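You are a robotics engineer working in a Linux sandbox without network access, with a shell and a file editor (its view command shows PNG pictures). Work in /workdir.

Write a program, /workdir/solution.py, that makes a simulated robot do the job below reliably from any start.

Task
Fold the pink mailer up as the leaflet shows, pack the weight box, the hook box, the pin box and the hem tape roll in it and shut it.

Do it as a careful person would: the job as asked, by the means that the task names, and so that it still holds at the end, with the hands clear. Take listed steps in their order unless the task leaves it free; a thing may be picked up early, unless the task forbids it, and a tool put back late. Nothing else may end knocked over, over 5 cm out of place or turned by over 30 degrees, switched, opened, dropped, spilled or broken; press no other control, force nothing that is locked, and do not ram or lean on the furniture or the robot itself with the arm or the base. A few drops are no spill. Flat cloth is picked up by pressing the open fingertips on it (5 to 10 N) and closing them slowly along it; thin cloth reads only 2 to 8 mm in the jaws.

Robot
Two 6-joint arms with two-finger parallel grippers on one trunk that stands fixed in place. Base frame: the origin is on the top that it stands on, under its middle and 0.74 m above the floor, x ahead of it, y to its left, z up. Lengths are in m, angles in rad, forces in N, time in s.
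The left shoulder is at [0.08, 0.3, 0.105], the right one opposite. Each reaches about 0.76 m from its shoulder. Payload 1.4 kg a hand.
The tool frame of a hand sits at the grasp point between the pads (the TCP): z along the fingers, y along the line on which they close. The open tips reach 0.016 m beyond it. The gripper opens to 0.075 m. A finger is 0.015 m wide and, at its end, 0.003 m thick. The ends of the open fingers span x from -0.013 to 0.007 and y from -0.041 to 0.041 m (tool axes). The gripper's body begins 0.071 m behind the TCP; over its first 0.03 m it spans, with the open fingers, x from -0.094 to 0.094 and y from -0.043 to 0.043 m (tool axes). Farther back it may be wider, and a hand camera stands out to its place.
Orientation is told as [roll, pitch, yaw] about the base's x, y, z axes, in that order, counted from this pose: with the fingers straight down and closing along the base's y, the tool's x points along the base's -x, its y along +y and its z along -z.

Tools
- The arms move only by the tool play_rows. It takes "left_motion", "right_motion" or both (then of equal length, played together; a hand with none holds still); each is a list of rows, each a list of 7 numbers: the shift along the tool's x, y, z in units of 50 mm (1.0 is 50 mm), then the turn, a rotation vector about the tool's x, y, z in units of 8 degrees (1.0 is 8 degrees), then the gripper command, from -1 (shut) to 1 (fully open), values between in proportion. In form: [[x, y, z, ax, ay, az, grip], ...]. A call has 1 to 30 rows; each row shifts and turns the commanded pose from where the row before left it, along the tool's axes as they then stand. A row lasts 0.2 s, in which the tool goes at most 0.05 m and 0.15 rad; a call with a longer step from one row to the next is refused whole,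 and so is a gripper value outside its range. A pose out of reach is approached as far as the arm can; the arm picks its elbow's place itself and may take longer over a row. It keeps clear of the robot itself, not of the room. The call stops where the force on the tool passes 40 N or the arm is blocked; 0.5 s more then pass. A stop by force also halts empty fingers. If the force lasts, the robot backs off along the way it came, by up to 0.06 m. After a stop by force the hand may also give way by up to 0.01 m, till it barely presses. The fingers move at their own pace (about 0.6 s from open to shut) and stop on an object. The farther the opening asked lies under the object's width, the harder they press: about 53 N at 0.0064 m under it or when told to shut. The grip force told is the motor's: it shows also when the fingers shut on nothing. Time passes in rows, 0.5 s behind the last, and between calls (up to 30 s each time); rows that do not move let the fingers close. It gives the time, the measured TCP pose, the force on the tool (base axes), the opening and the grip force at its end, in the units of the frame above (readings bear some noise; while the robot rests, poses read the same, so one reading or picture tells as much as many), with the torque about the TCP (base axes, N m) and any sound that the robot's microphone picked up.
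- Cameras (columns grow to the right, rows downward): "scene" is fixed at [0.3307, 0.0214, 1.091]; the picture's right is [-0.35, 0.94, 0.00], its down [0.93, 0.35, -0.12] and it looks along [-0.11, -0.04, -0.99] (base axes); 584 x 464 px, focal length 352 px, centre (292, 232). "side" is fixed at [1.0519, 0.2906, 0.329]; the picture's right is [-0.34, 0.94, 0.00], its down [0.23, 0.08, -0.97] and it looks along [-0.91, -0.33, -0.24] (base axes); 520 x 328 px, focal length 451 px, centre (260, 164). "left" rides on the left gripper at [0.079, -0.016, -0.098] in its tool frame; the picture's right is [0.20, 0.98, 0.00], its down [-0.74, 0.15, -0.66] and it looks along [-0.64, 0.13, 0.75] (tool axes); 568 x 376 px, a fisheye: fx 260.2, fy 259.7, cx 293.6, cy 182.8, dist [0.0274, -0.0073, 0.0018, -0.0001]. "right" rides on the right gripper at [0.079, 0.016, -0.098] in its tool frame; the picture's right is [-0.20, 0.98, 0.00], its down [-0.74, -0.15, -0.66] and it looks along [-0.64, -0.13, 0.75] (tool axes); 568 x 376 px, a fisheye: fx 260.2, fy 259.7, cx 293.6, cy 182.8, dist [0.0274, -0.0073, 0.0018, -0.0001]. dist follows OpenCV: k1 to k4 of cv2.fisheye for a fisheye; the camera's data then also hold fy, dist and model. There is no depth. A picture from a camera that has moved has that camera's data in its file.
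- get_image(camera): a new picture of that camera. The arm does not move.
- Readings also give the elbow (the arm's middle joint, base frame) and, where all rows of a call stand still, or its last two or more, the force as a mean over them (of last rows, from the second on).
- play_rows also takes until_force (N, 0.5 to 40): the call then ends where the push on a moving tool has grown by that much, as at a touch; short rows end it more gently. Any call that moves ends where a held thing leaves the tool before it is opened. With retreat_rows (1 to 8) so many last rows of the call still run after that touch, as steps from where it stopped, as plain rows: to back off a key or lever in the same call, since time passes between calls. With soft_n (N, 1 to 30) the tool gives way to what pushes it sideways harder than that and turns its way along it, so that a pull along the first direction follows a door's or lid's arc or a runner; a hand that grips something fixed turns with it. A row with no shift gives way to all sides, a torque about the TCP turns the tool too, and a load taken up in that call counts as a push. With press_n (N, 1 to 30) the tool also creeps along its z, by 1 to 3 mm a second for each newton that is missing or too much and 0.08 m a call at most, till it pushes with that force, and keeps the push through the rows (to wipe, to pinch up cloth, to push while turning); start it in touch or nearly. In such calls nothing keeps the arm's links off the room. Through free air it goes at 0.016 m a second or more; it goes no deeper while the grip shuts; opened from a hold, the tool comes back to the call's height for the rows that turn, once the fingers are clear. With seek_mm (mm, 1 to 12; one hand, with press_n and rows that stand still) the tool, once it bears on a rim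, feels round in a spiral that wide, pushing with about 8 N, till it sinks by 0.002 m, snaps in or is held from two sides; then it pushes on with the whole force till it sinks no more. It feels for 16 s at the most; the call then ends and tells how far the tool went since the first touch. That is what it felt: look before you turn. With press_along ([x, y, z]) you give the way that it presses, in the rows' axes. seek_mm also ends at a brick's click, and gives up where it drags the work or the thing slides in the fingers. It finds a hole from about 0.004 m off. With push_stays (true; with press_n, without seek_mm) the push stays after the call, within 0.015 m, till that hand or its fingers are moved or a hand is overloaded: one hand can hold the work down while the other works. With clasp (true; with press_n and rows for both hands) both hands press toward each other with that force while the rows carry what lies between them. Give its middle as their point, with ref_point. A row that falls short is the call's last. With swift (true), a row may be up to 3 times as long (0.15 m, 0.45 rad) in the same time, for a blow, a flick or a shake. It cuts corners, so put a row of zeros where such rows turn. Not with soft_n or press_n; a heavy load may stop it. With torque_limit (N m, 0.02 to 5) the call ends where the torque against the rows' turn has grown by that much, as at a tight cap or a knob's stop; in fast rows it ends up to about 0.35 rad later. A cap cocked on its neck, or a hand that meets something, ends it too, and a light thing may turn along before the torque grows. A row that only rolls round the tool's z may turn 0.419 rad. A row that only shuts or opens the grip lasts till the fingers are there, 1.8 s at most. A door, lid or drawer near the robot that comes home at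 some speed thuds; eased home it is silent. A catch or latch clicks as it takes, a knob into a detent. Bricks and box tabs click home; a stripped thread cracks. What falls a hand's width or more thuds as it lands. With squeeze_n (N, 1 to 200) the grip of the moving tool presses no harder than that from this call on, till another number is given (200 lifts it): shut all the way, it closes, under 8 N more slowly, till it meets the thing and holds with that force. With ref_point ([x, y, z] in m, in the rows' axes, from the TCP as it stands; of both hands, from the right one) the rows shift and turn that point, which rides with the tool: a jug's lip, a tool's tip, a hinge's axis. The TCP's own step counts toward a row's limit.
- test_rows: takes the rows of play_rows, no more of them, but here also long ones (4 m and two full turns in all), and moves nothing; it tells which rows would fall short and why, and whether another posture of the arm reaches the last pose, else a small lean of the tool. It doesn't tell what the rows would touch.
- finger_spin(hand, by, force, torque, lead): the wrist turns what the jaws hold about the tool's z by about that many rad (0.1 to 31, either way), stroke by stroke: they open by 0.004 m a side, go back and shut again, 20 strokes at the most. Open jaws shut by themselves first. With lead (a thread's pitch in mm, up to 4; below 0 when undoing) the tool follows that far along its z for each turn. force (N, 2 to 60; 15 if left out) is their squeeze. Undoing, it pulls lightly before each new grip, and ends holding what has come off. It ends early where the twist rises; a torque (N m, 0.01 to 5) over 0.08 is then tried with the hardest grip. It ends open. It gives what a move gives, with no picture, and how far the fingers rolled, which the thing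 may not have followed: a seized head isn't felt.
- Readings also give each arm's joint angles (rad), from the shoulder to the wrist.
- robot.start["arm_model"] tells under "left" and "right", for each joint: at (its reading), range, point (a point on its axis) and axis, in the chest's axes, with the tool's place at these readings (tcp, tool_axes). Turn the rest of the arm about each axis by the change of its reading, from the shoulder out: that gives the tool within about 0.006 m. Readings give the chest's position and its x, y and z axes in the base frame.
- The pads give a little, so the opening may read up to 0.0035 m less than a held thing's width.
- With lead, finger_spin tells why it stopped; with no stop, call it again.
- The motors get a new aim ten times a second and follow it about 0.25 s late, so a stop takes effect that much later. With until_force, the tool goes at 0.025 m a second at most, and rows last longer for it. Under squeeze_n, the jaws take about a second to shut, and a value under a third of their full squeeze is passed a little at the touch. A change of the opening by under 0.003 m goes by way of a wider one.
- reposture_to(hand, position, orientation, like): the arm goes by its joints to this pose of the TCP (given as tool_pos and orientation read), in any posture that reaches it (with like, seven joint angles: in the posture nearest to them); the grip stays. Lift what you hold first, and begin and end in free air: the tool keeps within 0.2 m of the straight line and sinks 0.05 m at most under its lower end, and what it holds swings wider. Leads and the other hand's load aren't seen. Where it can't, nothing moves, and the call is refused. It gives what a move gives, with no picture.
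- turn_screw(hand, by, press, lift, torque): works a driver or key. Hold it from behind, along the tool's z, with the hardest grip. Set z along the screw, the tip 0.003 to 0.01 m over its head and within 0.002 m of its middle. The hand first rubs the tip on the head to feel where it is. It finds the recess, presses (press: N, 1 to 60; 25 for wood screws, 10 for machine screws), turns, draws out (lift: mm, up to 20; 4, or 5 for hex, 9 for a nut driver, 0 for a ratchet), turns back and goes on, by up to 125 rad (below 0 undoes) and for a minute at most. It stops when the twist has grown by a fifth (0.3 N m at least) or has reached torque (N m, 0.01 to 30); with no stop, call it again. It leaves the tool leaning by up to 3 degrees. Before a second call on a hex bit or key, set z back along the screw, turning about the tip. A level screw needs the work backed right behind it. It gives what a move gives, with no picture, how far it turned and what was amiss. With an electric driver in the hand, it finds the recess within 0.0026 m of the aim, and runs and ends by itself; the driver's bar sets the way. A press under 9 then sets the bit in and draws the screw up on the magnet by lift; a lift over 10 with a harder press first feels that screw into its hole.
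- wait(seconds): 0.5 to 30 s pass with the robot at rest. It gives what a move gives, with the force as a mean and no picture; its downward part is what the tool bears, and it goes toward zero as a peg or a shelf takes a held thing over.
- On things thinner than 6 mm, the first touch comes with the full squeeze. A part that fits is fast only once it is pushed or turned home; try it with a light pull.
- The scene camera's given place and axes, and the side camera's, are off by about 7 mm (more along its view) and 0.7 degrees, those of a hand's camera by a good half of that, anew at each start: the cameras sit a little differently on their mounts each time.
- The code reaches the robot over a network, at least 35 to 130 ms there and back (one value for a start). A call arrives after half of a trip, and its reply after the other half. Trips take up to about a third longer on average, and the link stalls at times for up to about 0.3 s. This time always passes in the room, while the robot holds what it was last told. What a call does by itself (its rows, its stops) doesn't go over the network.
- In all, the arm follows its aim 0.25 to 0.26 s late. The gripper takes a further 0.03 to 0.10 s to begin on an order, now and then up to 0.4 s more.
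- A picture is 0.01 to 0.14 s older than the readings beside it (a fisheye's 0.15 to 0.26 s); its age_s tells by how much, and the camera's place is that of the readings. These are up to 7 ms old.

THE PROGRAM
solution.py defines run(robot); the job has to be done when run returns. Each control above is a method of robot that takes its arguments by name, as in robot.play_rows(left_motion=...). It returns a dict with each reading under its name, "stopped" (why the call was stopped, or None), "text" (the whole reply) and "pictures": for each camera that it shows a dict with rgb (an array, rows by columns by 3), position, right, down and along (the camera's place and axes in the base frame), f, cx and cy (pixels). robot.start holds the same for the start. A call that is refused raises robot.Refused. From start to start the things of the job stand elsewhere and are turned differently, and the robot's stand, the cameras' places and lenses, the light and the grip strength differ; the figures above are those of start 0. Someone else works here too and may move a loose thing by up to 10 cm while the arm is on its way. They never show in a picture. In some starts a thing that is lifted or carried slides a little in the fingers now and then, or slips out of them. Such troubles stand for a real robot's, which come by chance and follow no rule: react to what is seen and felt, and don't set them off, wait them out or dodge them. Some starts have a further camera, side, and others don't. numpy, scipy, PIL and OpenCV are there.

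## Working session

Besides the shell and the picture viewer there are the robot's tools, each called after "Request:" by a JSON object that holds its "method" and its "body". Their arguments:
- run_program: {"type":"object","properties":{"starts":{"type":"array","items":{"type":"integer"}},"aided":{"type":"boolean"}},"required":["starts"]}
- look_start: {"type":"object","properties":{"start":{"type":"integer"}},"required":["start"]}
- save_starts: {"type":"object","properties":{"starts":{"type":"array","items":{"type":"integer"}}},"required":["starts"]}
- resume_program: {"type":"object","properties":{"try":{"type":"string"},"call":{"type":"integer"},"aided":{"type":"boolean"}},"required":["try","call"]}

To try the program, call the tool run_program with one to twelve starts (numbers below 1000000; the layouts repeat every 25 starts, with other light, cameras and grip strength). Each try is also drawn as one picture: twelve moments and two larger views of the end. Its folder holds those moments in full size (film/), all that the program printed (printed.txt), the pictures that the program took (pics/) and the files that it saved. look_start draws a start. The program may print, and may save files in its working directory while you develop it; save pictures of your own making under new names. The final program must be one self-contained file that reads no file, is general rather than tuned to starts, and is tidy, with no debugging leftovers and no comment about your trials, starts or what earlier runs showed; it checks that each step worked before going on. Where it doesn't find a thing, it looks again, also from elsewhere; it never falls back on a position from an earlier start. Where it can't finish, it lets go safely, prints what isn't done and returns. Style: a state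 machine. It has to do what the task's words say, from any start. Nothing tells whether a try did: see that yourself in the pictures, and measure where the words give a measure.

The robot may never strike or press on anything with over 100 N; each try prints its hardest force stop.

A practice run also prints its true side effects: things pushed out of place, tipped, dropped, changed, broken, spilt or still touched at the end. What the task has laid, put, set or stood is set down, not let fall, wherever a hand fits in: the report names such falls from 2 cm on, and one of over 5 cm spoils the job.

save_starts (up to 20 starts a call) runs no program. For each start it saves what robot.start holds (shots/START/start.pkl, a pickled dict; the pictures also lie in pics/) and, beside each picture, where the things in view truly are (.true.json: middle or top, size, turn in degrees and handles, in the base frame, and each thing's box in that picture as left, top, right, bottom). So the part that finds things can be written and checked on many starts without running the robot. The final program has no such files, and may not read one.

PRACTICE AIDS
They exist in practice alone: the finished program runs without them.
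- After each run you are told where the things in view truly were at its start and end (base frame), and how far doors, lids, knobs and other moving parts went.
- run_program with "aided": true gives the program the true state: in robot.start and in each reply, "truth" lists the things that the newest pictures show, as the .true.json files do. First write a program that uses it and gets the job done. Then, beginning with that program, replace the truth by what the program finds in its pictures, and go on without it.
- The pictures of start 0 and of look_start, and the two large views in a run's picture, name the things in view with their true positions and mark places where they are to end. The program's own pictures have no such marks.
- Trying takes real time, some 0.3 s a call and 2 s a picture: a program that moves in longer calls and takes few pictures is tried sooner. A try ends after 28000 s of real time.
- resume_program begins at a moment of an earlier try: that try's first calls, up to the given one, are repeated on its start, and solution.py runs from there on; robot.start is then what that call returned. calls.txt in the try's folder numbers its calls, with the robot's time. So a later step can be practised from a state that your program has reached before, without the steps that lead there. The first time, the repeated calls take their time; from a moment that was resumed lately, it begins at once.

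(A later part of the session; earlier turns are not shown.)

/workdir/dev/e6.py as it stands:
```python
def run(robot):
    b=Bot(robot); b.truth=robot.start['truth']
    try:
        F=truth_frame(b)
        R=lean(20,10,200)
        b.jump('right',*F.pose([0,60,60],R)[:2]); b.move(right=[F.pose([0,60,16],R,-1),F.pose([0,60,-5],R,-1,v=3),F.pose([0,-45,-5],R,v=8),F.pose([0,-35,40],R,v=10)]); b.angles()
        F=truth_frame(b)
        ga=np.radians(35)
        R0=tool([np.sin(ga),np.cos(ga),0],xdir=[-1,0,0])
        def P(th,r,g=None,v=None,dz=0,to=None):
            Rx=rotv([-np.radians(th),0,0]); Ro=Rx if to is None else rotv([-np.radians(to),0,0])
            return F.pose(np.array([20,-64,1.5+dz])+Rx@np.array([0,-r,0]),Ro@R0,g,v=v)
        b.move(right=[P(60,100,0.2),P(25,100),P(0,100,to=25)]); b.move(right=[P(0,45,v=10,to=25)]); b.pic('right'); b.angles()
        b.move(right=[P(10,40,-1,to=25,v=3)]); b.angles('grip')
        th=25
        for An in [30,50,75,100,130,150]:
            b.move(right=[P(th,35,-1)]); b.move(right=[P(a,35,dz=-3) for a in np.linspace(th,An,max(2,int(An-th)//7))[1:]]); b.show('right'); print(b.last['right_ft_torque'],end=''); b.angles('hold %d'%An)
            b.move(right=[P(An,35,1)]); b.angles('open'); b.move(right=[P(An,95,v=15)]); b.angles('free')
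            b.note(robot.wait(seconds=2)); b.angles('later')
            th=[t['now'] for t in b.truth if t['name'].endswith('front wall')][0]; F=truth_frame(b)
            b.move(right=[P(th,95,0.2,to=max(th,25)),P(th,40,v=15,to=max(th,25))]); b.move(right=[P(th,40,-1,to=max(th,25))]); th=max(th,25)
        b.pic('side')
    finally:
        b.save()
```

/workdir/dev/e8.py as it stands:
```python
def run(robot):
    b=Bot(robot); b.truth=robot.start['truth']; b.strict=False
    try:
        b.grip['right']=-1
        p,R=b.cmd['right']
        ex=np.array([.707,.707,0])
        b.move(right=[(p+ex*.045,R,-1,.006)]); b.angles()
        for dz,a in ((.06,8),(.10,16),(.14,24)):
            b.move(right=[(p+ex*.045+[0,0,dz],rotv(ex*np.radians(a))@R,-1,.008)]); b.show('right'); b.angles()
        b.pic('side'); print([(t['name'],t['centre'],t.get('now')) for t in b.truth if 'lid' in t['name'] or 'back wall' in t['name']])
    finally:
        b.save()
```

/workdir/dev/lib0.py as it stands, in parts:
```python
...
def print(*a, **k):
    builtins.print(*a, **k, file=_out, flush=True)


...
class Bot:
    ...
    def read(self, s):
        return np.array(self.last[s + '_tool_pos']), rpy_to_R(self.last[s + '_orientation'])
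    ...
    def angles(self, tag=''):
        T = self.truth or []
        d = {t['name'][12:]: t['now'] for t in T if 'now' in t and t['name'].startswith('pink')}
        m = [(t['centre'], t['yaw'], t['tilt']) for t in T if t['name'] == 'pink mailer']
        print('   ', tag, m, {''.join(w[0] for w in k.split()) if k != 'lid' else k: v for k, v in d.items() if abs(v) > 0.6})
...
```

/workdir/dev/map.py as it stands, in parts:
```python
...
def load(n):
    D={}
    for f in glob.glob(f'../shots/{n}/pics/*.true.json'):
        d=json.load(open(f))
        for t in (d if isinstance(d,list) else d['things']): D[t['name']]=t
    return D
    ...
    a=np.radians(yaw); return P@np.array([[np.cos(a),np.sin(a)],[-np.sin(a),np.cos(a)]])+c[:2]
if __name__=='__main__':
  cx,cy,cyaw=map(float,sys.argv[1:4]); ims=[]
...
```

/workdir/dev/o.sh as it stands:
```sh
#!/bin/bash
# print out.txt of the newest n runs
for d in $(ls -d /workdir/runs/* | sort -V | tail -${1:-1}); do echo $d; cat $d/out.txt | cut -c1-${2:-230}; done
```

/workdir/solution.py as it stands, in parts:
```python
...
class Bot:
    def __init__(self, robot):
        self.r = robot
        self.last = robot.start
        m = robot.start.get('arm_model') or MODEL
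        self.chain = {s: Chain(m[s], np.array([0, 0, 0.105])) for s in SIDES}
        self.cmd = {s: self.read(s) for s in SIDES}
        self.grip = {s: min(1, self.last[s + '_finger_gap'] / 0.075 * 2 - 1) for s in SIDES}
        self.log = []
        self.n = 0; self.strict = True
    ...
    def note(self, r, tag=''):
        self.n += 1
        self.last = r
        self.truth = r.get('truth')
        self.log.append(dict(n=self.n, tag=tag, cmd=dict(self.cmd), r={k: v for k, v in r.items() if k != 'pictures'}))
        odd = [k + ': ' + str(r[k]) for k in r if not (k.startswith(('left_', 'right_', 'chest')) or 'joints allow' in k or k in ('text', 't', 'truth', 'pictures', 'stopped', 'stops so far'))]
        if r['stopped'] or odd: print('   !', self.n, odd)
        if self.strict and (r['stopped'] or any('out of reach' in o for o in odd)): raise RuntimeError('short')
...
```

View /workdir/pics/a.png

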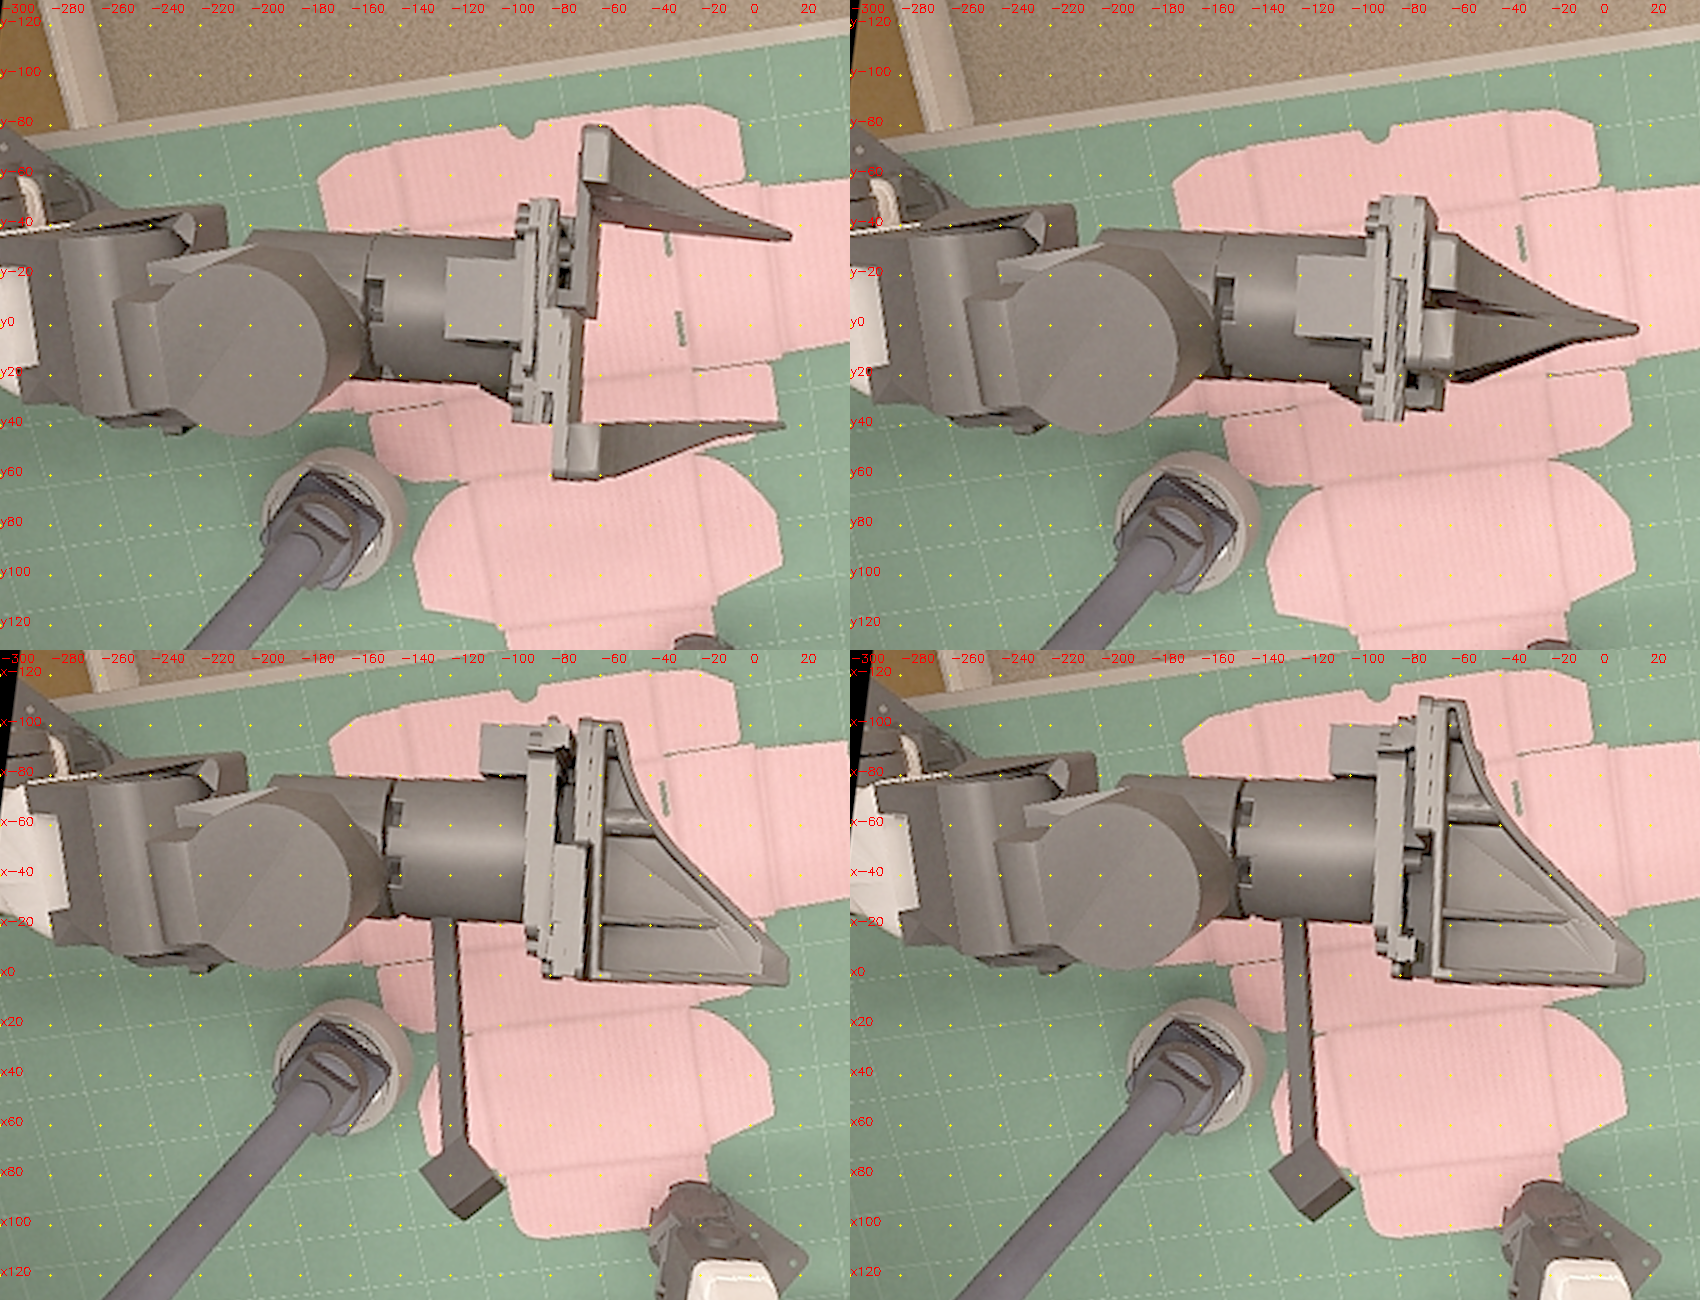

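```bash
mkdir -p /workdir/src; cd /workdir/src
cat > a_geometry.py <<'E'
"""Fold the pink mailer, pack the four sewing notions into it and shut it.

Lengths are in millimetres and converted only where the robot is called.
"""
import cv2
import numpy as np
from scipy.spatial.transform import Rotation

SIDES = ('left', 'right')
OTHER = {'left': 'right', 'right': 'left'}
EX, EY, EZ = np.eye(3)
DOWN = np.diag([-1.0, 1.0, -1.0])


class Trouble(Exception):
    """A step could not be carried out."""


# ---------------------------------------------------------------- geometry

def vec(*values):
    return np.array(values, float)


def unit(v):
    v = np.asarray(v, float)
    return v / np.linalg.norm(v)


def sind(degrees):
    return np.sin(np.radians(degrees))


def cosd(degrees):
    return np.cos(np.radians(degrees))


def wrap(degrees):
    return (degrees + 180) % 360 - 180


def turn(rotation_vector):
    return cv2.Rodrigues(np.asarray(rotation_vector, float))[0]


def turn_vector(matrix):
    return Rotation.from_matrix(matrix).as_rotvec()


def about(axis, degrees):
    return turn(np.asarray(axis, float) * np.radians(degrees))


def about_axis(index, radians):
    """Rotations about the x, y or z axis for an array of angles."""
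    radians = np.asarray(radians, float)
    i, j = (index + 1) % 3, (index + 2) % 3
    out = np.zeros(radians.shape + (3, 3))
    out[..., index, index] = 1
    out[..., i, i] = out[..., j, j] = np.cos(radians)
    out[..., j, i] = np.sin(radians)
    out[..., i, j] = -np.sin(radians)
    return out


def lean(heading, tilt, camera):
    """Tool axes with the fingers tilted from straight down toward a heading.

    Before the tilt, the hand's camera stands out toward the heading `camera`.
    """
    return about([sind(heading), -cosd(heading), 0], tilt) @ about(EZ, camera + 180) @ DOWN


class Frame:
    """A rigid placement: axes R and origin p."""

    def __init__(self, R=np.eye(3), p=(0, 0, 0)):
        self.R, self.p = np.array(R, float), np.array(p, float)

    @staticmethod
    def flat(x, y, yaw):
        return Frame(about(EZ, yaw), (x, y, 0))

    @property
    def yaw(self):
        return np.degrees(np.arctan2(self.R[1, 0], self.R[0, 0]))

    def __call__(self, points):
        return np.asarray(points, float) @ self.R.T + self.p

    def __matmul__(self, other):
        return Frame(self.R @ other.R, self(other.p))

    def inverse(self):
        return Frame(self.R.T, -self.R.T @ self.p)

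    def local(self, points):
        return (np.asarray(points, float) - self.p) @ self.R
E
cat > b_arm.py <<'E'


# ---------------------------------------------------------------- the arms
# Joints: heading, shoulder, elbow, wrist pitch, wrist yaw, roll.

BASE = {'left': vec(60, 300, 0), 'right': vec(60, -300, 0)}
MIRROR = {'left': -1, 'right': 1}
SHOULDER = vec(20, 0, 105)
UPPER_ARM = 264.0
FOREARM = vec(-60, 0, 245)
WRIST = 74.0
HAND = vec(44, 0, 166)
LOW = vec(-2.5, -1.53, 0.04, -1.535, -1.535, -2.059)
HIGH = vec(2.5, 2.05, 3.05, 1.535, 1.535, 2.059)
FULL_GAP = 75.0
TIP = vec(-1, 0, 16)
POST_RADIUS = 32.0


def link_frames(side, joints):
    """Axes and origins of turret, upper arm, forearm, wrist and tool."""
    q = np.atleast_2d(joints)
    turret = about_axis(2, q[:, 0])
    upper, fore, wrist = (turret @ about_axis(1, q[:, 1:k].sum(1)) for k in (2, 3, 4))
    tool = wrist @ about_axis(0, q[:, 4]) @ about_axis(2, q[:, 5])
    shoulder = BASE[side] + turret @ SHOULDER
    elbow = shoulder + upper[:, :, 2] * UPPER_ARM
    pitch = elbow + fore @ FOREARM
    tcp = pitch + wrist[:, :, 2] * WRIST + tool @ HAND
    return [(turret, shoulder), (upper, shoulder), (fore, elbow), (wrist, pitch), (tool, tcp)]


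def tool_frame(side, joints):
    R, p = link_frames(side, joints)[-1]
    return Frame(R[0], p[0])


def solve_joints(side, R, p):
    """Joints for tool poses, and how far (rad) each posture is inside the limits."""
    R, p = np.reshape(R, (-1, 3, 3)), np.reshape(p, (-1, 3))
    centre = p - R @ HAND - BASE[side]
    heading = np.arctan2(centre[:, 1], centre[:, 0])
    local = about_axis(2, -heading) @ R
    pitch = np.arctan2(local[:, 0, 2], local[:, 2, 2])
    pitch = (pitch + 1) % (2 * np.pi) - 1
    yaw = -np.arcsin(np.clip(local[:, 1, 2], -1, 1))
    rest = about_axis(0, -yaw) @ about_axis(1, -pitch) @ local
    roll = np.arctan2(rest[:, 1, 0], rest[:, 0, 0])
    out = np.hypot(centre[:, 0], centre[:, 1]) - WRIST * np.sin(pitch) - SHOULDER[0]
    up = centre[:, 2] - WRIST * np.cos(pitch) - SHOULDER[2]
    fore = np.linalg.norm(FOREARM)
    cosine = (out ** 2 + up ** 2 - UPPER_ARM ** 2 - fore ** 2) / (2 * UPPER_ARM * fore)
    bend = np.arccos(np.clip(cosine, -1, 1))
    shoulder = np.arctan2(out, up) - np.arctan2(fore * np.sin(bend), UPPER_ARM + fore * np.cos(bend))
    elbow = bend + np.arctan2(-FOREARM[0], FOREARM[2])
    q = np.column_stack([heading, shoulder, elbow, pitch - shoulder - elbow, yaw, roll])
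    room = np.minimum(q - LOW, HIGH - q).min(1)
    return q, np.minimum(room, 2 * (0.97 - cosine))


def finger_balls():
    balls = []
    for z, thick, back in ((13, 4, -8), (7, 5, -12), (0, 6, -19), (-8, 7, -27), (-17, 10, -36),
                           (-28, 14, -47), (-41, 19, -60), (-56, 26, -82)):
        r = thick / 2
        count = int(np.ceil((7 - back - thick) / max(1.3 * thick, 9))) + 1
        balls += [(x, r, z, r) for x in np.linspace(back + r, 7 - r, count)]
    return np.array(balls + [(-86, 9, -65, 9), (-86, 20, -65, 9), (-1, 20, -65, 8)], float)


FINGER = finger_balls()
PALM = np.array([(x, y, -83, 14) for x in (-81, -56, -31, -7) for y in (-30, 0, 30)]
                + [(-44, 0, -115, 31), (-44, 0, -148, 32), (-82, 0, -108, 17)], float)
CAMERA = np.array([(x, 0.12 * x + 5, -118, 8) for x in (-2, 14, 30, 46, 62)] + [(86, 17, -110, 19)], float)
LINKS = [np.array(balls, float) for balls in (
    [(-20, 0, -80, 40), (-15, 0, -40, 40), (0, 18, 0, 38), (0, -18, 0, 38)],
    [(0, 0, z, 36) for z in (45, 90, 135, 180, 222)] + [(0, 16, 264, 38), (0, -16, 264, 38)],
    [(-40, 0, 25, 40)] + [(-60, 0, z, 33) for z in (60, 105, 150, 195)] + [(-60, 12, 245, 35), (-60, -12, 245, 35)],
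    [(-20, 0, 35, 34), (-45, 0, 74, 35), (-5, 0, 70, 33)])]
FINGER_COUNT = 2 * len(FINGER)
HAND_COUNT = FINGER_COUNT + len(PALM) + len(CAMERA)
RADII = np.concatenate([part[:, 3] for part in [FINGER, FINGER, PALM, CAMERA] + LINKS])
TURRET = slice(HAND_COUNT, HAND_COUNT + len(LINKS[0]) + len(LINKS[1]))


def arm_balls(side, joints, gaps):
    """Centres of the balls that stand for an arm, for each posture."""
    frames = link_frames(side, joints)
    count = len(frames[0][0])
    finger = FINGER[:, :3] + np.broadcast_to(gaps, count)[:, None, None] / 2 * EY
    fixed = np.vstack([PALM[:, :3], CAMERA[:, :3] * [1, MIRROR[side], 1]])
    hand = np.concatenate([finger, finger * [1, -1, 1], np.broadcast_to(fixed, (count,) + fixed.shape)], 1)
    parts = [hand] + [link[:, :3] for link in LINKS]
    return np.concatenate([part @ R.transpose(0, 2, 1) + p[:, None]
                           for part, (R, p) in zip(parts, frames[-1:] + frames[:-1])], 1)


def ball_gaps(a, a_radii, b, b_radii):
    """The least gap between two sets of balls, for each posture."""
    square = (a ** 2).sum(-1)[..., :, None] + (b ** 2).sum(-1)[..., None, :] - 2 * a @ np.swapaxes(b, -1, -2)
    return (np.sqrt(np.maximum(square, 0)) - a_radii[:, None] - b_radii).min((-1, -2))


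def robot_gaps(balls, other_balls=None):
    """The least gap to the camera post, the arm's own turret and the other arm."""
    post = (np.hypot(balls[..., 0], balls[..., 1]) - RADII - POST_RADIUS).min(-1)
    own = ball_gaps(balls[:, :HAND_COUNT], RADII[:HAND_COUNT], balls[:, TURRET], RADII[TURRET])
    gaps = np.minimum(post, own)
    if other_balls is not None:
        gaps = np.minimum(gaps, ball_gaps(balls, RADII, other_balls, RADII))
    return gaps
E
cat > c_mailer.py <<'E'


# ---------------------------------------------------------------- the mailer
# Its frame: the origin under the floor's middle, x along the front wall, y toward the lid.

CARD = 3.0
HALF_LENGTH, HALF_WIDTH = 98.0, 64.0
EAR_HINGE, WING_HINGE = 95.0, 87.0
TOP_HINGE, INNER_HINGE, FLAP_END = 163.5, 170.5, 233.0
LID_HINGE, TUCK_HINGE = 129.3, 254.0
END = {'left': -1, 'right': 1}


class Panel:
    """A piece of card: its outline on the flat blank and the crease that carries it."""

    def __init__(self, outline, parent=None, hinge=(0, 0), outward=(1, 0)):
        self.outline = np.column_stack([np.array(outline, float), np.full(len(outline), CARD / 2)])
        self.parent = parent
        self.hinge = vec(*hinge, CARD / 2)
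        self.outward = vec(*outward, 0)
        self.axis = np.cross(self.outward, EZ)
        self.low, self.high = self.outline.min(0) - EZ * CARD / 2, self.outline.max(0) + EZ * CARD / 2


def rectangle(x0, x1, y0, y1):
    return [(x0, y0), (x1, y0), (x1, y1), (x0, y1)]


def symmetric(half):
    return half + [(-x, y) for x, y in reversed(half)]


def cut_blank():
    panels = {
        'floor': Panel(rectangle(-HALF_LENGTH, HALF_LENGTH, -HALF_WIDTH, HALF_WIDTH)),
        'front wall': Panel(rectangle(-EAR_HINGE, EAR_HINGE, -128.5, -HALF_WIDTH),
                            'floor', (0, -HALF_WIDTH), (0, -1)),
        'back wall': Panel(rectangle(-EAR_HINGE, EAR_HINGE, HALF_WIDTH, LID_HINGE),
                           'floor', (0, HALF_WIDTH), (0, 1)),
        'lid': Panel(rectangle(-WING_HINGE, WING_HINGE, LID_HINGE, TUCK_HINGE),
                     'back wall', (0, LID_HINGE), (0, 1)),
        'tuck flap': Panel(symmetric([(87, TUCK_HINGE), (87, 290), (81, 305), (66, 311)]),
                           'lid', (0, TUCK_HINGE), (0, 1)),
    }
    ear = [(EAR_HINGE, 66), (152, 66), (152, 108), (132, 126), (EAR_HINGE, 126)]
    wing = [(WING_HINGE, 134), (137, 160), (137, 205), (115, 240), (WING_HINGE, 250)]
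    for side, s in END.items():
        def add(name, outline, parent, hinge):
            panels[f'{side} {name}'] = Panel([(s * x, y) for x, y in outline], parent, (s * hinge, 0), (s, 0))
        add('front ear', [(x, -y) for x, y in ear], 'front wall', EAR_HINGE)
        add('back ear', ear, 'back wall', EAR_HINGE)
        add('outer wall', rectangle(HALF_LENGTH, TOP_HINGE, -64, 64), 'floor', HALF_LENGTH)
        add('wall top', rectangle(TOP_HINGE, INNER_HINGE, -62, 62), f'{side} outer wall', TOP_HINGE)
        add('inner wall', rectangle(INNER_HINGE, FLAP_END, -61, 61), f'{side} wall top', INNER_HINGE)
        add('lid wing', wing, 'lid', WING_HINGE)
    return panels


PANELS = cut_blank()
CREASES = list(PANELS)[1:]


class Mailer:
    """Where the mailer lies and how far (degrees) each crease is folded."""

    def __init__(self, frame, angles=None):
        self.frame = frame
        self.angles = {**dict.fromkeys(CREASES, 0.0), **(angles or {})}

    def folded(self, angles):
        return Mailer(self.frame, {**self.angles, **angles})

    def panel_frames(self):
        """For each panel, the placement that takes its flat outline to where it is."""
        frames = {'floor': self.frame}
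        for name in CREASES:
            panel = PANELS[name]
            R = about(panel.axis, self.angles[name])
            frames[name] = frames[panel.parent] @ Frame(R, panel.hinge - R @ panel.hinge)
        return frames

    def blocks(self):
        return [(frame, PANELS[name].low, PANELS[name].high) for name, frame in self.panel_frames().items()]


def block_gaps(balls, radii, blocks):
    """The least gap between balls and blocks (placement, low corner, high corner)."""
    gaps = np.full(balls.shape[:-1], np.inf)
    for frame, low, high in blocks:
        local = frame.local(balls)
        gaps = np.minimum(gaps, np.linalg.norm(local - np.clip(local, low, high), axis=-1))
    return (gaps - radii).min(-1)
E
cat > t.py <<'E'
for f in ('a_geometry','b_arm','c_mailer'): exec(open(f+'.py').read())
import pickle,glob,time
err=[]
for f in glob.glob('../runs/01*/log.pkl'):
    for e in pickle.load(open(f,'rb')):
        if 'r' not in e: continue
        for s in SIDES:
            j=np.array(e['r'][s+'_joint angles']); m=MIRROR[s]; q=vec(m*j[0],j[1],j[3],j[4],m*(j[5]-np.pi/2),m*j[6])
            T=tool_frame(s,q); R=Rotation.from_euler('xyz',e['r'][s+'_orientation']).as_matrix()@DOWN; p=np.array(e['r'][s+'_tool_pos'])*1e3
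            q2,room=solve_joints(s,R,p)
            err.append(np.r_[T.p-p,np.degrees(turn_vector(T.R@R.T)),np.abs(q2[0]-q).max()])
print(np.abs(err).max(0).round(3),len(RADII))
q=np.tile(q,(100,1)); t=time.time(); b=arm_balls('left',q,75); t1=time.time(); g=robot_gaps(b,arm_balls('right',q[:1],75)); t2=time.time(); block_gaps(b,RADII,Mailer(Frame()).blocks()); print(t1-t,t2-t1,time.time()-t2,g[0])
E
python3 t.py
```

```text
[0.737 0.737 0.912 0.149 0.187 0.151 0.02 ] 104
0.0006136894226074219 0.032174110412597656 0.007334232330322266 52.65922704022954
```

```bash
cd /workdir/src; cat > d_motion.py <<'E'


# ---------------------------------------------------------------- moving

ROW_TURN = 0.14
FAST = 40.0


def rows_between(start, end, step):
    """Poses that lead from one tool pose to another, at most `step` apart."""
    spin = turn_vector(start.R.T @ end.R)
    count = max(1, int(np.ceil(max(np.linalg.norm(end.p - start.p) / step, np.linalg.norm(spin) / ROW_TURN))))
    return [Frame(start.R @ turn(spin * k), start.p + (end.p - start.p) * k)
            for k in np.arange(1, count + 1) / count]


def joint_line(a, b, step=0.07):
    return np.linspace(a, b, int(np.abs(b - a).max() / step) + 2)


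class Rig:
    """The two arms: what they read, what they were told, and how to get them somewhere."""

    def __init__(self, robot):
        self.robot = robot
        self.reply = robot.start
        self.told = {side: self.read(side) for side in SIDES}
        self.told_gap = {side: min(FULL_GAP, self.gap(side)) for side in SIDES}
        self.random = np.random.default_rng(0)

    def read(self, side):
        R = Rotation.from_euler('xyz', self.reply[f'{side}_orientation']).as_matrix() @ DOWN
        return Frame(R, 1000 * np.array(self.reply[f'{side}_tool_pos']))

    def gap(self, side):
        return 1000 * self.reply[f'{side}_finger_gap']

    def force(self, side):
        return np.array(self.reply[f'{side}_wrist_force'])

    def joints(self, side):
        j, m = self.reply[f'{side}_joint angles'], MIRROR[side]
        return vec(m * j[0], j[1], j[3], j[4], m * (j[5] - np.pi / 2), m * j[6])

    def balls(self, side):
        return arm_balls(side, self.joints(side), self.gap(side))

    def call(self, name, **arguments):
        try:
            return getattr(self.robot, name)(**arguments)
        except self.robot.Refused as refusal:
            raise Trouble(f'{name} was refused: {refusal}')

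    def rest(self, seconds=0.5):
        self.reply = self.call('wait', seconds=seconds)

    def rows(self, side, way):
        """Dense (pose, gap) rows for waypoints (pose, gap, step); None keeps what was told."""
        pose, gap, rows = self.told[side], self.told_gap[side], []
        for goal, goal_gap, step in way:
            goal = pose if goal is None else goal
            goal_gap = gap if goal_gap is None else goal_gap
            poses = rows_between(pose, goal, step)
            rows += list(zip(poses, np.linspace(gap, goal_gap, len(poses) + 1)[1:]))
            pose, gap = goal, goal_gap
        return rows

    def play(self, rows, **options):
        """Play dense rows for one hand or both. Returns why they were cut short, if they were."""
        count = max(map(len, rows.values()))
        rows = {side: some + some[-1:] * (count - len(some)) for side, some in rows.items()}
        for first in range(0, count, 30):
            motions = {}
            for side, some in rows.items():
                pose, motion = self.told[side], []
                for goal, gap in some[first:first + 30]:
                    shift, spin = pose.local(goal.p) / 50, np.degrees(turn_vector(pose.R.T @ goal.R)) / 8
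                    motion.append([*map(float, shift), *map(float, spin), float(np.clip(2 * gap / FULL_GAP - 1, -1, 1))])
                    pose = goal
                motions[f'{side}_motion'] = motion
                self.told[side], self.told_gap[side] = pose, gap
            self.reply = self.call('play_rows', **motions, **options)
            short = [f'{key}: {value}' for key, value in self.reply.items() if 'out of reach' in key]
            why = self.reply['stopped'] or (short[0] if short else None)
            if why:
                for side in rows:
                    self.told[side] = self.read(side)
                return why
        return None

    def move(self, side, way, **options):
        why = self.play({side: self.rows(side, way)}, **options)
        if why:
            raise Trouble(f'the {side} arm was stopped: {why}')

    def clearance(self, side, joints, gap, blocks, other=None):
        """Gaps to the table and the things on it, and to the robot, for each posture."""
        balls = arm_balls(side, joints, gap)
        moving = np.r_[0:HAND_COUNT, HAND_COUNT + len(LINKS[0]):len(RADII)]
        table = (balls[:, moving, 2] - RADII[moving]).min(-1)
        things = np.minimum(table, block_gaps(balls[:, moving], RADII[moving], blocks))
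        return things, robot_gaps(balls, self.balls(OTHER[side]) if other is None else other)

    def route(self, side, start, goal, gap, blocks, margin=18.0):
        """Postures that lead through free air from one posture to another."""
        ends = self.clearance(side, np.array([start, goal]), gap, blocks)

        def free(a, b):
            q = joint_line(a, b)
            away = [np.abs(q - end).max(1) * 120 for end in (start, goal)]
            for gaps, at_ends, wanted in zip(self.clearance(side, q, gap, blocks), ends, (margin, 25.0)):
                if (gaps < np.minimum(wanted, np.minimum(at_ends[0] + away[0] / 3, at_ends[1] + away[1] / 3) - 2)).any():
                    return False
            return True

        def shifted(q, shifts):
            pose = tool_frame(side, q)
            moved, room = solve_joints(side, [pose.R] * len(shifts), pose.p + np.array(shifts))
            return list(np.clip(moved, LOW + 0.03, HIGH - 0.03)[room > -0.3])

        if free(start, goal):
            return [start, goal]
        trees = []
        for end in (start, goal):
            back = -tool_frame(side, end).R[:, 2]
            ways = [way * reach for reach in (40, 90, 150) for way in (EZ, back, unit(EZ + back))]
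            trees.append([[end]] + [[end, q] for q in shifted(end, ways) if free(end, q)])

        def length(chain):
            return np.abs(np.diff(chain, axis=0)).max(1).sum()

        for chain in sorted((a + b[::-1] for a in trees[0] for b in trees[1]), key=length)[1:40]:
            if all(free(a, b) for a, b in zip(chain, chain[1:])):
                return chain
        for attempt in range(300):
            via = start + (goal - start) * self.random.uniform(size=6) + self.random.normal(size=6) * 0.35
            via = np.clip(via - vec(0, 0.25, 0.2, 0, 0, 0), LOW + 0.1, HIGH - 0.1)
            via[2] = max(via[2], 0.7)
            if min(gaps[0] for gaps in self.clearance(side, via, gap, blocks)) < 25:
                continue
            reached = []
            for tree in trees:
                nearest = sorted(tree, key=lambda chain: np.abs(chain[-1] - via).max())[:3]
                reached.append(next((chain + [via] for chain in nearest if free(chain[-1], via)), None))
                if reached[-1]:
                    tree.append(reached[-1])
            if all(reached):
                return reached[0] + reached[1][-2::-1]
        raise Trouble(f'no free way for the {side} arm')

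    def travel_rows(self, side, goal, gap, blocks, margin=18.0):
        (start, end), room = solve_joints(side, [self.told[side].R, goal.R], [self.told[side].p, goal.p])
        if room[1] < 0:
            raise Trouble(f'a pose is out of the {side} arm\'s reach')
        widest = max(gap, self.told_gap[side])
        chain = self.route(side, np.clip(start, LOW + 0.01, HIGH - 0.01), end, widest, blocks, margin)
        poses, last = [], self.told[side]
        for a, b in zip(chain, chain[1:]):
            fine = [tool_frame(side, q) for q in joint_line(a, b, 0.015)]
            for here, ahead in zip(fine, fine[1:] + [None]):
                if (ahead is None or np.linalg.norm(ahead.p - last.p) > FAST
                        or np.linalg.norm(turn_vector(last.R.T @ ahead.R)) > ROW_TURN):
                    poses += rows_between(last, here, FAST)
                    last = here
        return [(pose, gap) for pose in poses]

    def travel(self, side, goal, gap, blocks, margin=18.0):
        why = self.play({side: self.travel_rows(side, goal, gap, blocks, margin)})
        if why:
            raise Trouble(f'the {side} arm was stopped on its way: {why}')
E
cat > dev_rig.py <<'E'


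import pickle, builtins, time
_out = open('out.txt', 'w')
def print(*a, **k):
    builtins.print(*a, **k, file=_out, flush=True)
np.set_printoptions(precision=1, suppress=True, linewidth=200)
LOG = []
SHORT = {n: ''.join(w[0] for w in n.split()) if n != 'lid' else 'lid' for n in CREASES}
class Spy:
    """Wraps the robot: logs every call and keeps the newest truth."""
    def __init__(self, robot):
        self.robot, self.start, self.Refused = robot, robot.start, robot.Refused
        self.n = 0; self.angles = dict.fromkeys(CREASES, 0.0); self.things = {}; self.fresh = set(); self.last = robot.start
        self.take(robot.start); LOG.append(dict(n=0, name='start', r=robot.start))
    def take(self, r):
        self.fresh = set()
        for t in r.get('truth') or []:
            self.things[t['name']] = t
            if t['name'].startswith('pink') and 'now' in t: self.angles[t['name'][12:]] = t['now']; self.fresh.add(t['name'][12:])
    def __getattr__(self, name):
        def call(**kw):
            r = getattr(self.robot, name)(**kw); self.n += 1; self.take(r)
            if 'left_tool_pos' in r: self.last = r
            LOG.append(dict(n=self.n, name=name, kw=kw, r=r, last=self.last, angles=dict(self.angles), fresh=set(self.fresh)))
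            odd = [k + ': ' + str(r[k])[:150] for k in r if not (k.startswith(('left_', 'right_', 'chest')) or 'joints allow' in k or k in ('text', 't', 'truth', 'pictures', 'stopped', 'stops so far'))]
            if r.get('stopped') or odd: print('   !', self.n, r.get('stopped'), odd)
            return r
        return call
    def mailer(self):
        t = self.things['pink mailer']
        return Mailer(Frame.flat(t['centre'][0] * 1e3, t['centre'][1] * 1e3, t['yaw']), self.angles)
    def tell(self, tag=''):
        t = self.things.get('pink mailer')
        if t: print(f'  [{self.n} t={self.last["t"]:.0f}] {tag}', [round(v * 1e3) for v in t['centre']], t['yaw'], 'tilt', t['tilt'], ' '.join(f'{SHORT[k]}={v:.0f}' for k, v in self.angles.items() if abs(v) > 1.5 and k in self.fresh))
def run(robot):
    spy = Spy(robot)
    try:
        main(spy)
    finally:
        pickle.dump(LOG, open('log.pkl', 'wb'))
E
cat > mk.sh <<'E'
#!/bin/bash
cd /workdir/src; cat [a-z]_*.py dev_rig.py "$@" > ../solution.py; python3 -m py_compile ../solution.py
E
chmod +x mk.sh; cp ../dev/o.sh .
cat > fake.py <<'E'
"""Kinematic stand-in for the robot, to dry-run solution.py offline."""
import pickle,sys,numpy as np
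exec(open('/workdir/solution.py').read())
import sys; _out=sys.stdout
class Fake:
    class Refused(Exception): pass
    def __init__(self,start):
        self.start=start; self.r=dict(start); rig=Rig(self); self.T={s:rig.read(s) for s in SIDES}; self.r['stopped']=None
    def put(self,s,T,gap):
        q,room=solve_joints(s,T.R,T.p); q=q[0]; m=MIRROR[s]
        if room[0]<0: print('   FAKE: out of reach',s,np.round(q,2).tolist())
        self.T[s]=T; self.r[s+'_tool_pos']=list(T.p/1e3); self.r[s+'_orientation']=list(Rotation.from_matrix(T.R@DOWN).as_euler('xyz'))
        self.r[s+'_joint angles']=[m*q[0],q[1],0,q[2],q[3],m*q[4]+np.pi/2,m*q[5]]; self.r[s+'_finger_gap']=gap/1e3
    def play_rows(self,left_motion=None,right_motion=None,**kw):
        n=len(left_motion or right_motion); worst=1e9; low=1e9
        for k in range(n):
            for s,m in (('left',left_motion),('right',right_motion)):
                if m:
                    r=np.array(m[k]); assert np.linalg.norm(r[:3])<=1 and np.linalg.norm(r[3:6])*np.radians(8)<=.15
                    self.put(s,self.T[s]@Frame(turn(r[3:6]*np.radians(8)),r[:3]*50),(r[6]+1)*37.5)
            rig=Rig.__new__(Rig); rig.reply=self.r; b={s:rig.balls(s) for s in SIDES}
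            worst=min(worst,robot_gaps(b['left'],b['right'])[0],robot_gaps(b['right'])[0])
            low=min(low,*[(b[s][0,FINGER_COUNT:HAND_COUNT,2]-RADII[FINGER_COUNT:HAND_COUNT]).min() for s in SIDES])
        if worst<20 or low<8: print('   FAKE: robot gap %.0f, table gap %.0f'%(worst,low))
        self.r['t']+=n*.2+.6; self.r=dict(self.r); return self.r
    def wait(self,seconds): self.r['t']+=seconds; return self.r
    def get_image(self,camera): return dict(pictures={camera:self.start['pictures'][camera]},truth=self.r.get('truth'))
def load_start(arg):
    import json,glob
    if ':' in arg:
        d,n=arg.split(':'); L=pickle.load(open(glob.glob(f'/workdir/runs/{d}*/log.pkl')[0],'rb')); e=[e for e in L if e['n']==int(n)][0]
        return {**L[0]['r'],**e['last'],'pictures':L[0]['r']['pictures']}
    s=pickle.load(open(f'/workdir/shots/{arg}/start.pkl','rb')); s['truth']=sum([json.load(open(f)) for f in glob.glob(f'/workdir/shots/{arg}/pics/*.true.json')],[]); return s
if __name__=='__main__':
    for a in sys.argv[1:]:
        f=Fake(load_start(a)); t=time.time(); main(Spy(f)); print('robot time',round(f.r['t']),'cpu',round(time.time()-t,1))
E
cat > x1.py <<'E'
def main(spy):
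    rig=Rig(spy); M=spy.mailer(); rs=np.random.default_rng(1)
    blocks=[(Frame(),vec(380,120,0),vec(700,450,30)),(Frame.flat(-72,437,46),vec(-200,-90,0),vec(200,90,280))]
    for side in ('right','left'):
        done=0
        while done<13:
            R=lean(rs.uniform(-180,180),rs.uniform(0,45),rs.uniform(-180,180)); p=vec(rs.uniform(120,450),rs.uniform(-250,250),rs.uniform(30,170))
            T=Frame(R,p); q,room=solve_joints(side,R,p)
            if room[0]<.1 or min(g[0] for g in rig.clearance(side,q,75,blocks))<40: continue
            c=T([79,0,-98]); a=R@unit([-.64,-.13*MIRROR[side],.75])
            if a[2]>-.6 or np.linalg.norm(M.frame.local(c-a*c[2]/a[2])[:2]-[0,30])>90 or c[2]<130: continue
            rig.travel(side,T,75 if done%3 else 0,blocks,30); spy.get_image(camera=side); done+=1
            print(side,rig.joints(side).round(2).tolist(),rig.read(side).p-p)
        spy.get_image(camera='scene')
        if side=='right': rig.travel(side,Frame(DOWN,(400,-300,120)),75,blocks,30)
E
./mk.sh x1.py; python3 fake.py 4 | tail -30
```

```text
Traceback (most recent call last):
  File "/workdir/src/fake.py", line 36, in <module>
    f=Fake(load_start(a)); t=time.time(); main(Spy(f)); print('robot time',round(f.r['t']),'cpu',round(time.time()-t,1))
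           ~~~~~~~~~~^^^
  File "/workdir/src/fake.py", line 33, in load_start
    s=pickle.load(open(f'/workdir/shots/{arg}/start.pkl','rb')); s['truth']=sum([json.load(open(f)) for f in glob.glob(f'/workdir/shots/{arg}/pics/*.true.json')],[]); return s
                                                                            ~~~^^^^^^^^^^^^^^^^^^^^^^^^^^^^^^^^^^^^^^^^^^^^^^^^^^^^^^^^^^^^^^^^^^^^^^^^^^^^^^^^^^^^^^
TypeError: can only concatenate list (not "dict") to list
```

```bash
cd /workdir/src; sed -i "s/sum(\[json.load(open(f)) for/sum([json.load(open(f))['things'] for/" fake.py; python3 fake.py 4 | tail -30
```

```text
   ! 25 None ["arm_model: {'left': {'at': [0.00838, 0.44087, 0.0, 1.3364, 1.38474, 1.5619, 0.0103], 'range': [[-2.58309, 3.01942], [-1.53589, 2.05949], [0.0, 0.0], [0.03491, 3."]
right [1.17, 0.34, 1.6, 1.11, -0.05, -0.42] [-0.  0.  0.]
   ! 28 None ["arm_model: {'left': {'at': [0.00838, 0.44087, 0.0, 1.3364, 1.38474, 1.5619, 0.0103], 'range': [[-2.58309, 3.01942], [-1.53589, 2.05949], [0.0, 0.0], [0.03491, 3."]
   ! 29 None ["arm_model: {'left': {'at': [0.00838, 0.44087, 0.0, 1.3364, 1.38474, 1.5619, 0.0103], 'range': [[-2.58309, 3.01942], [-1.53589, 2.05949], [0.0, 0.0], [0.03491, 3."]
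left [-0.84, 0.43, 1.58, 1.25, 0.19, -1.26] [-0.  0. -0.]
   ! 31 None ["arm_model: {'left': {'at': [0.00838, 0.44087, 0.0, 1.3364, 1.38474, 1.5619, 0.0103], 'range': [[-2.58309, 3.01942], [-1.53589, 2.05949], [0.0, 0.0], [0.03491, 3."]
left [-1.1, 0.04, 1.91, 1.13, -0.1, -1.95] [ 0.  0. -0.]
   ! 33 None ["arm_model: {'left': {'at': [0.00838, 0.44087, 0.0, 1.3364, 1.38474, 1.5619, 0.0103], 'range': [[-2.58309, 3.01942], [-1.53589, 2.05949], [0.0, 0.0], [0.03491, 3."]
left [-0.96, 0.17, 1.77, 1.25, -0.08, 0.91] [ 0. -0. -0.]
   ! 35 None ["arm_model: {'left': {'at': [0.00838, 0.44087, 0.0, 1.3364, 1.38474, 1.5619, 0.0103], 'range': [[-2.58309, 3.01942], [-1.53589, 2.05949], [0.0, 0.0], [0.03491, 3."]
left [-0.77, 0.34, 1.72, 1.15, 0.15, -1.45] [ 0. -0.  0.]
   ! 37 None ["arm_model: {'left': {'at': [0.00838, 0.44087, 0.0, 1.3364, 1.38474, 1.5619, 0.0103], 'range': [[-2.58309, 3.01942], [-1.53589, 2.05949], [0.0, 0.0], [0.03491, 3."]
left [-0.84, 0.42, 1.42, 1.41, 0.06, -1.73] [ 0. -0. -0.]
   ! 39 None ["arm_model: {'left': {'at': [0.00838, 0.44087, 0.0, 1.3364, 1.38474, 1.5619, 0.0103], 'range': [[-2.58309, 3.01942], [-1.53589, 2.05949], [0.0, 0.0], [0.03491, 3."]
left [-1.35, 0.17, 1.97, 1.22, -0.4, 1.38] [ 0. -0. -0.]
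   ! 41 None ["arm_model: {'left': {'at': [0.00838, 0.44087, 0.0, 1.3364, 1.38474, 1.5619, 0.0103], 'range': [[-2.58309, 3.01942], [-1.53589, 2.05949], [0.0, 0.0], [0.03491, 3."]
left [-0.89, -0.14, 1.82, 1.29, -0.02, 1.93] [ 0. -0. -0.]
   ! 43 None ["arm_model: {'left': {'at': [0.00838, 0.44087, 0.0, 1.3364, 1.38474, 1.5619, 0.0103], 'range': [[-2.58309, 3.01942], [-1.53589, 2.05949], [0.0, 0.0], [0.03491, 3."]
left [-0.84, 0.24, 1.86, 1.11, 0.22, -1.57] [ 0. -0. -0.]
   ! 45 None ["arm_model: {'left': {'at': [0.00838, 0.44087, 0.0, 1.3364, 1.38474, 1.5619, 0.0103], 'range': [[-2.58309, 3.01942], [-1.53589, 2.05949], [0.0, 0.0], [0.03491, 3."]
left [-0.83, 0.07, 1.99, 0.94, 0.16, -0.01] [ 0. -0. -0.]
   ! 47 None ["arm_model: {'left': {'at': [0.00838, 0.44087, 0.0, 1.3364, 1.38474, 1.5619, 0.0103], 'range': [[-2.58309, 3.01942], [-1.53589, 2.05949], [0.0, 0.0], [0.03491, 3."]
left [-1.19, 0.15, 2.03, 1.24, -0.36, 0.84] [ 0. -0. -0.]
   ! 49 None ["arm_model: {'left': {'at': [0.00838, 0.44087, 0.0, 1.3364, 1.38474, 1.5619, 0.0103], 'range': [[-2.58309, 3.01942], [-1.53589, 2.05949], [0.0, 0.0], [0.03491, 3."]
left [-1.1, 0.31, 1.61, 1.16, -0.02, -1.65] [-0.  0. -0.]
   ! 51 None ["arm_model: {'left': {'at': [0.00838, 0.44087, 0.0, 1.3364, 1.38474, 1.5619, 0.0103], 'range': [[-2.58309, 3.01942], [-1.53589, 2.05949], [0.0, 0.0], [0.03491, 3."]
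left [-1.14, 0.02, 2.0, 0.89, 0.28, -1.88] [ 0.  0. -0.]
   ! 53 None ["arm_model: {'left': {'at': [0.00838, 0.44087, 0.0, 1.3364, 1.38474, 1.5619, 0.0103], 'range': [[-2.58309, 3.01942], [-1.53589, 2.05949], [0.0, 0.0], [0.03491, 3."]
left [-0.68, -0.02, 2.08, 1.4, 0.23, 0.7] [ 0. -0. -0.]
robot time 80 cpu 1.6
```

```bash
cd /workdir/src; sed -i "s/'truth', 'pictures', 'stopped', 'stops so far'/'truth', 'pictures', 'stopped', 'stops so far', 'arm_model'/" dev_rig.py; ./mk.sh x1.py; python3 fake.py 4 | grep -v '^\(left\|right\)'
```

```text
robot time 80 cpu 1.1
```

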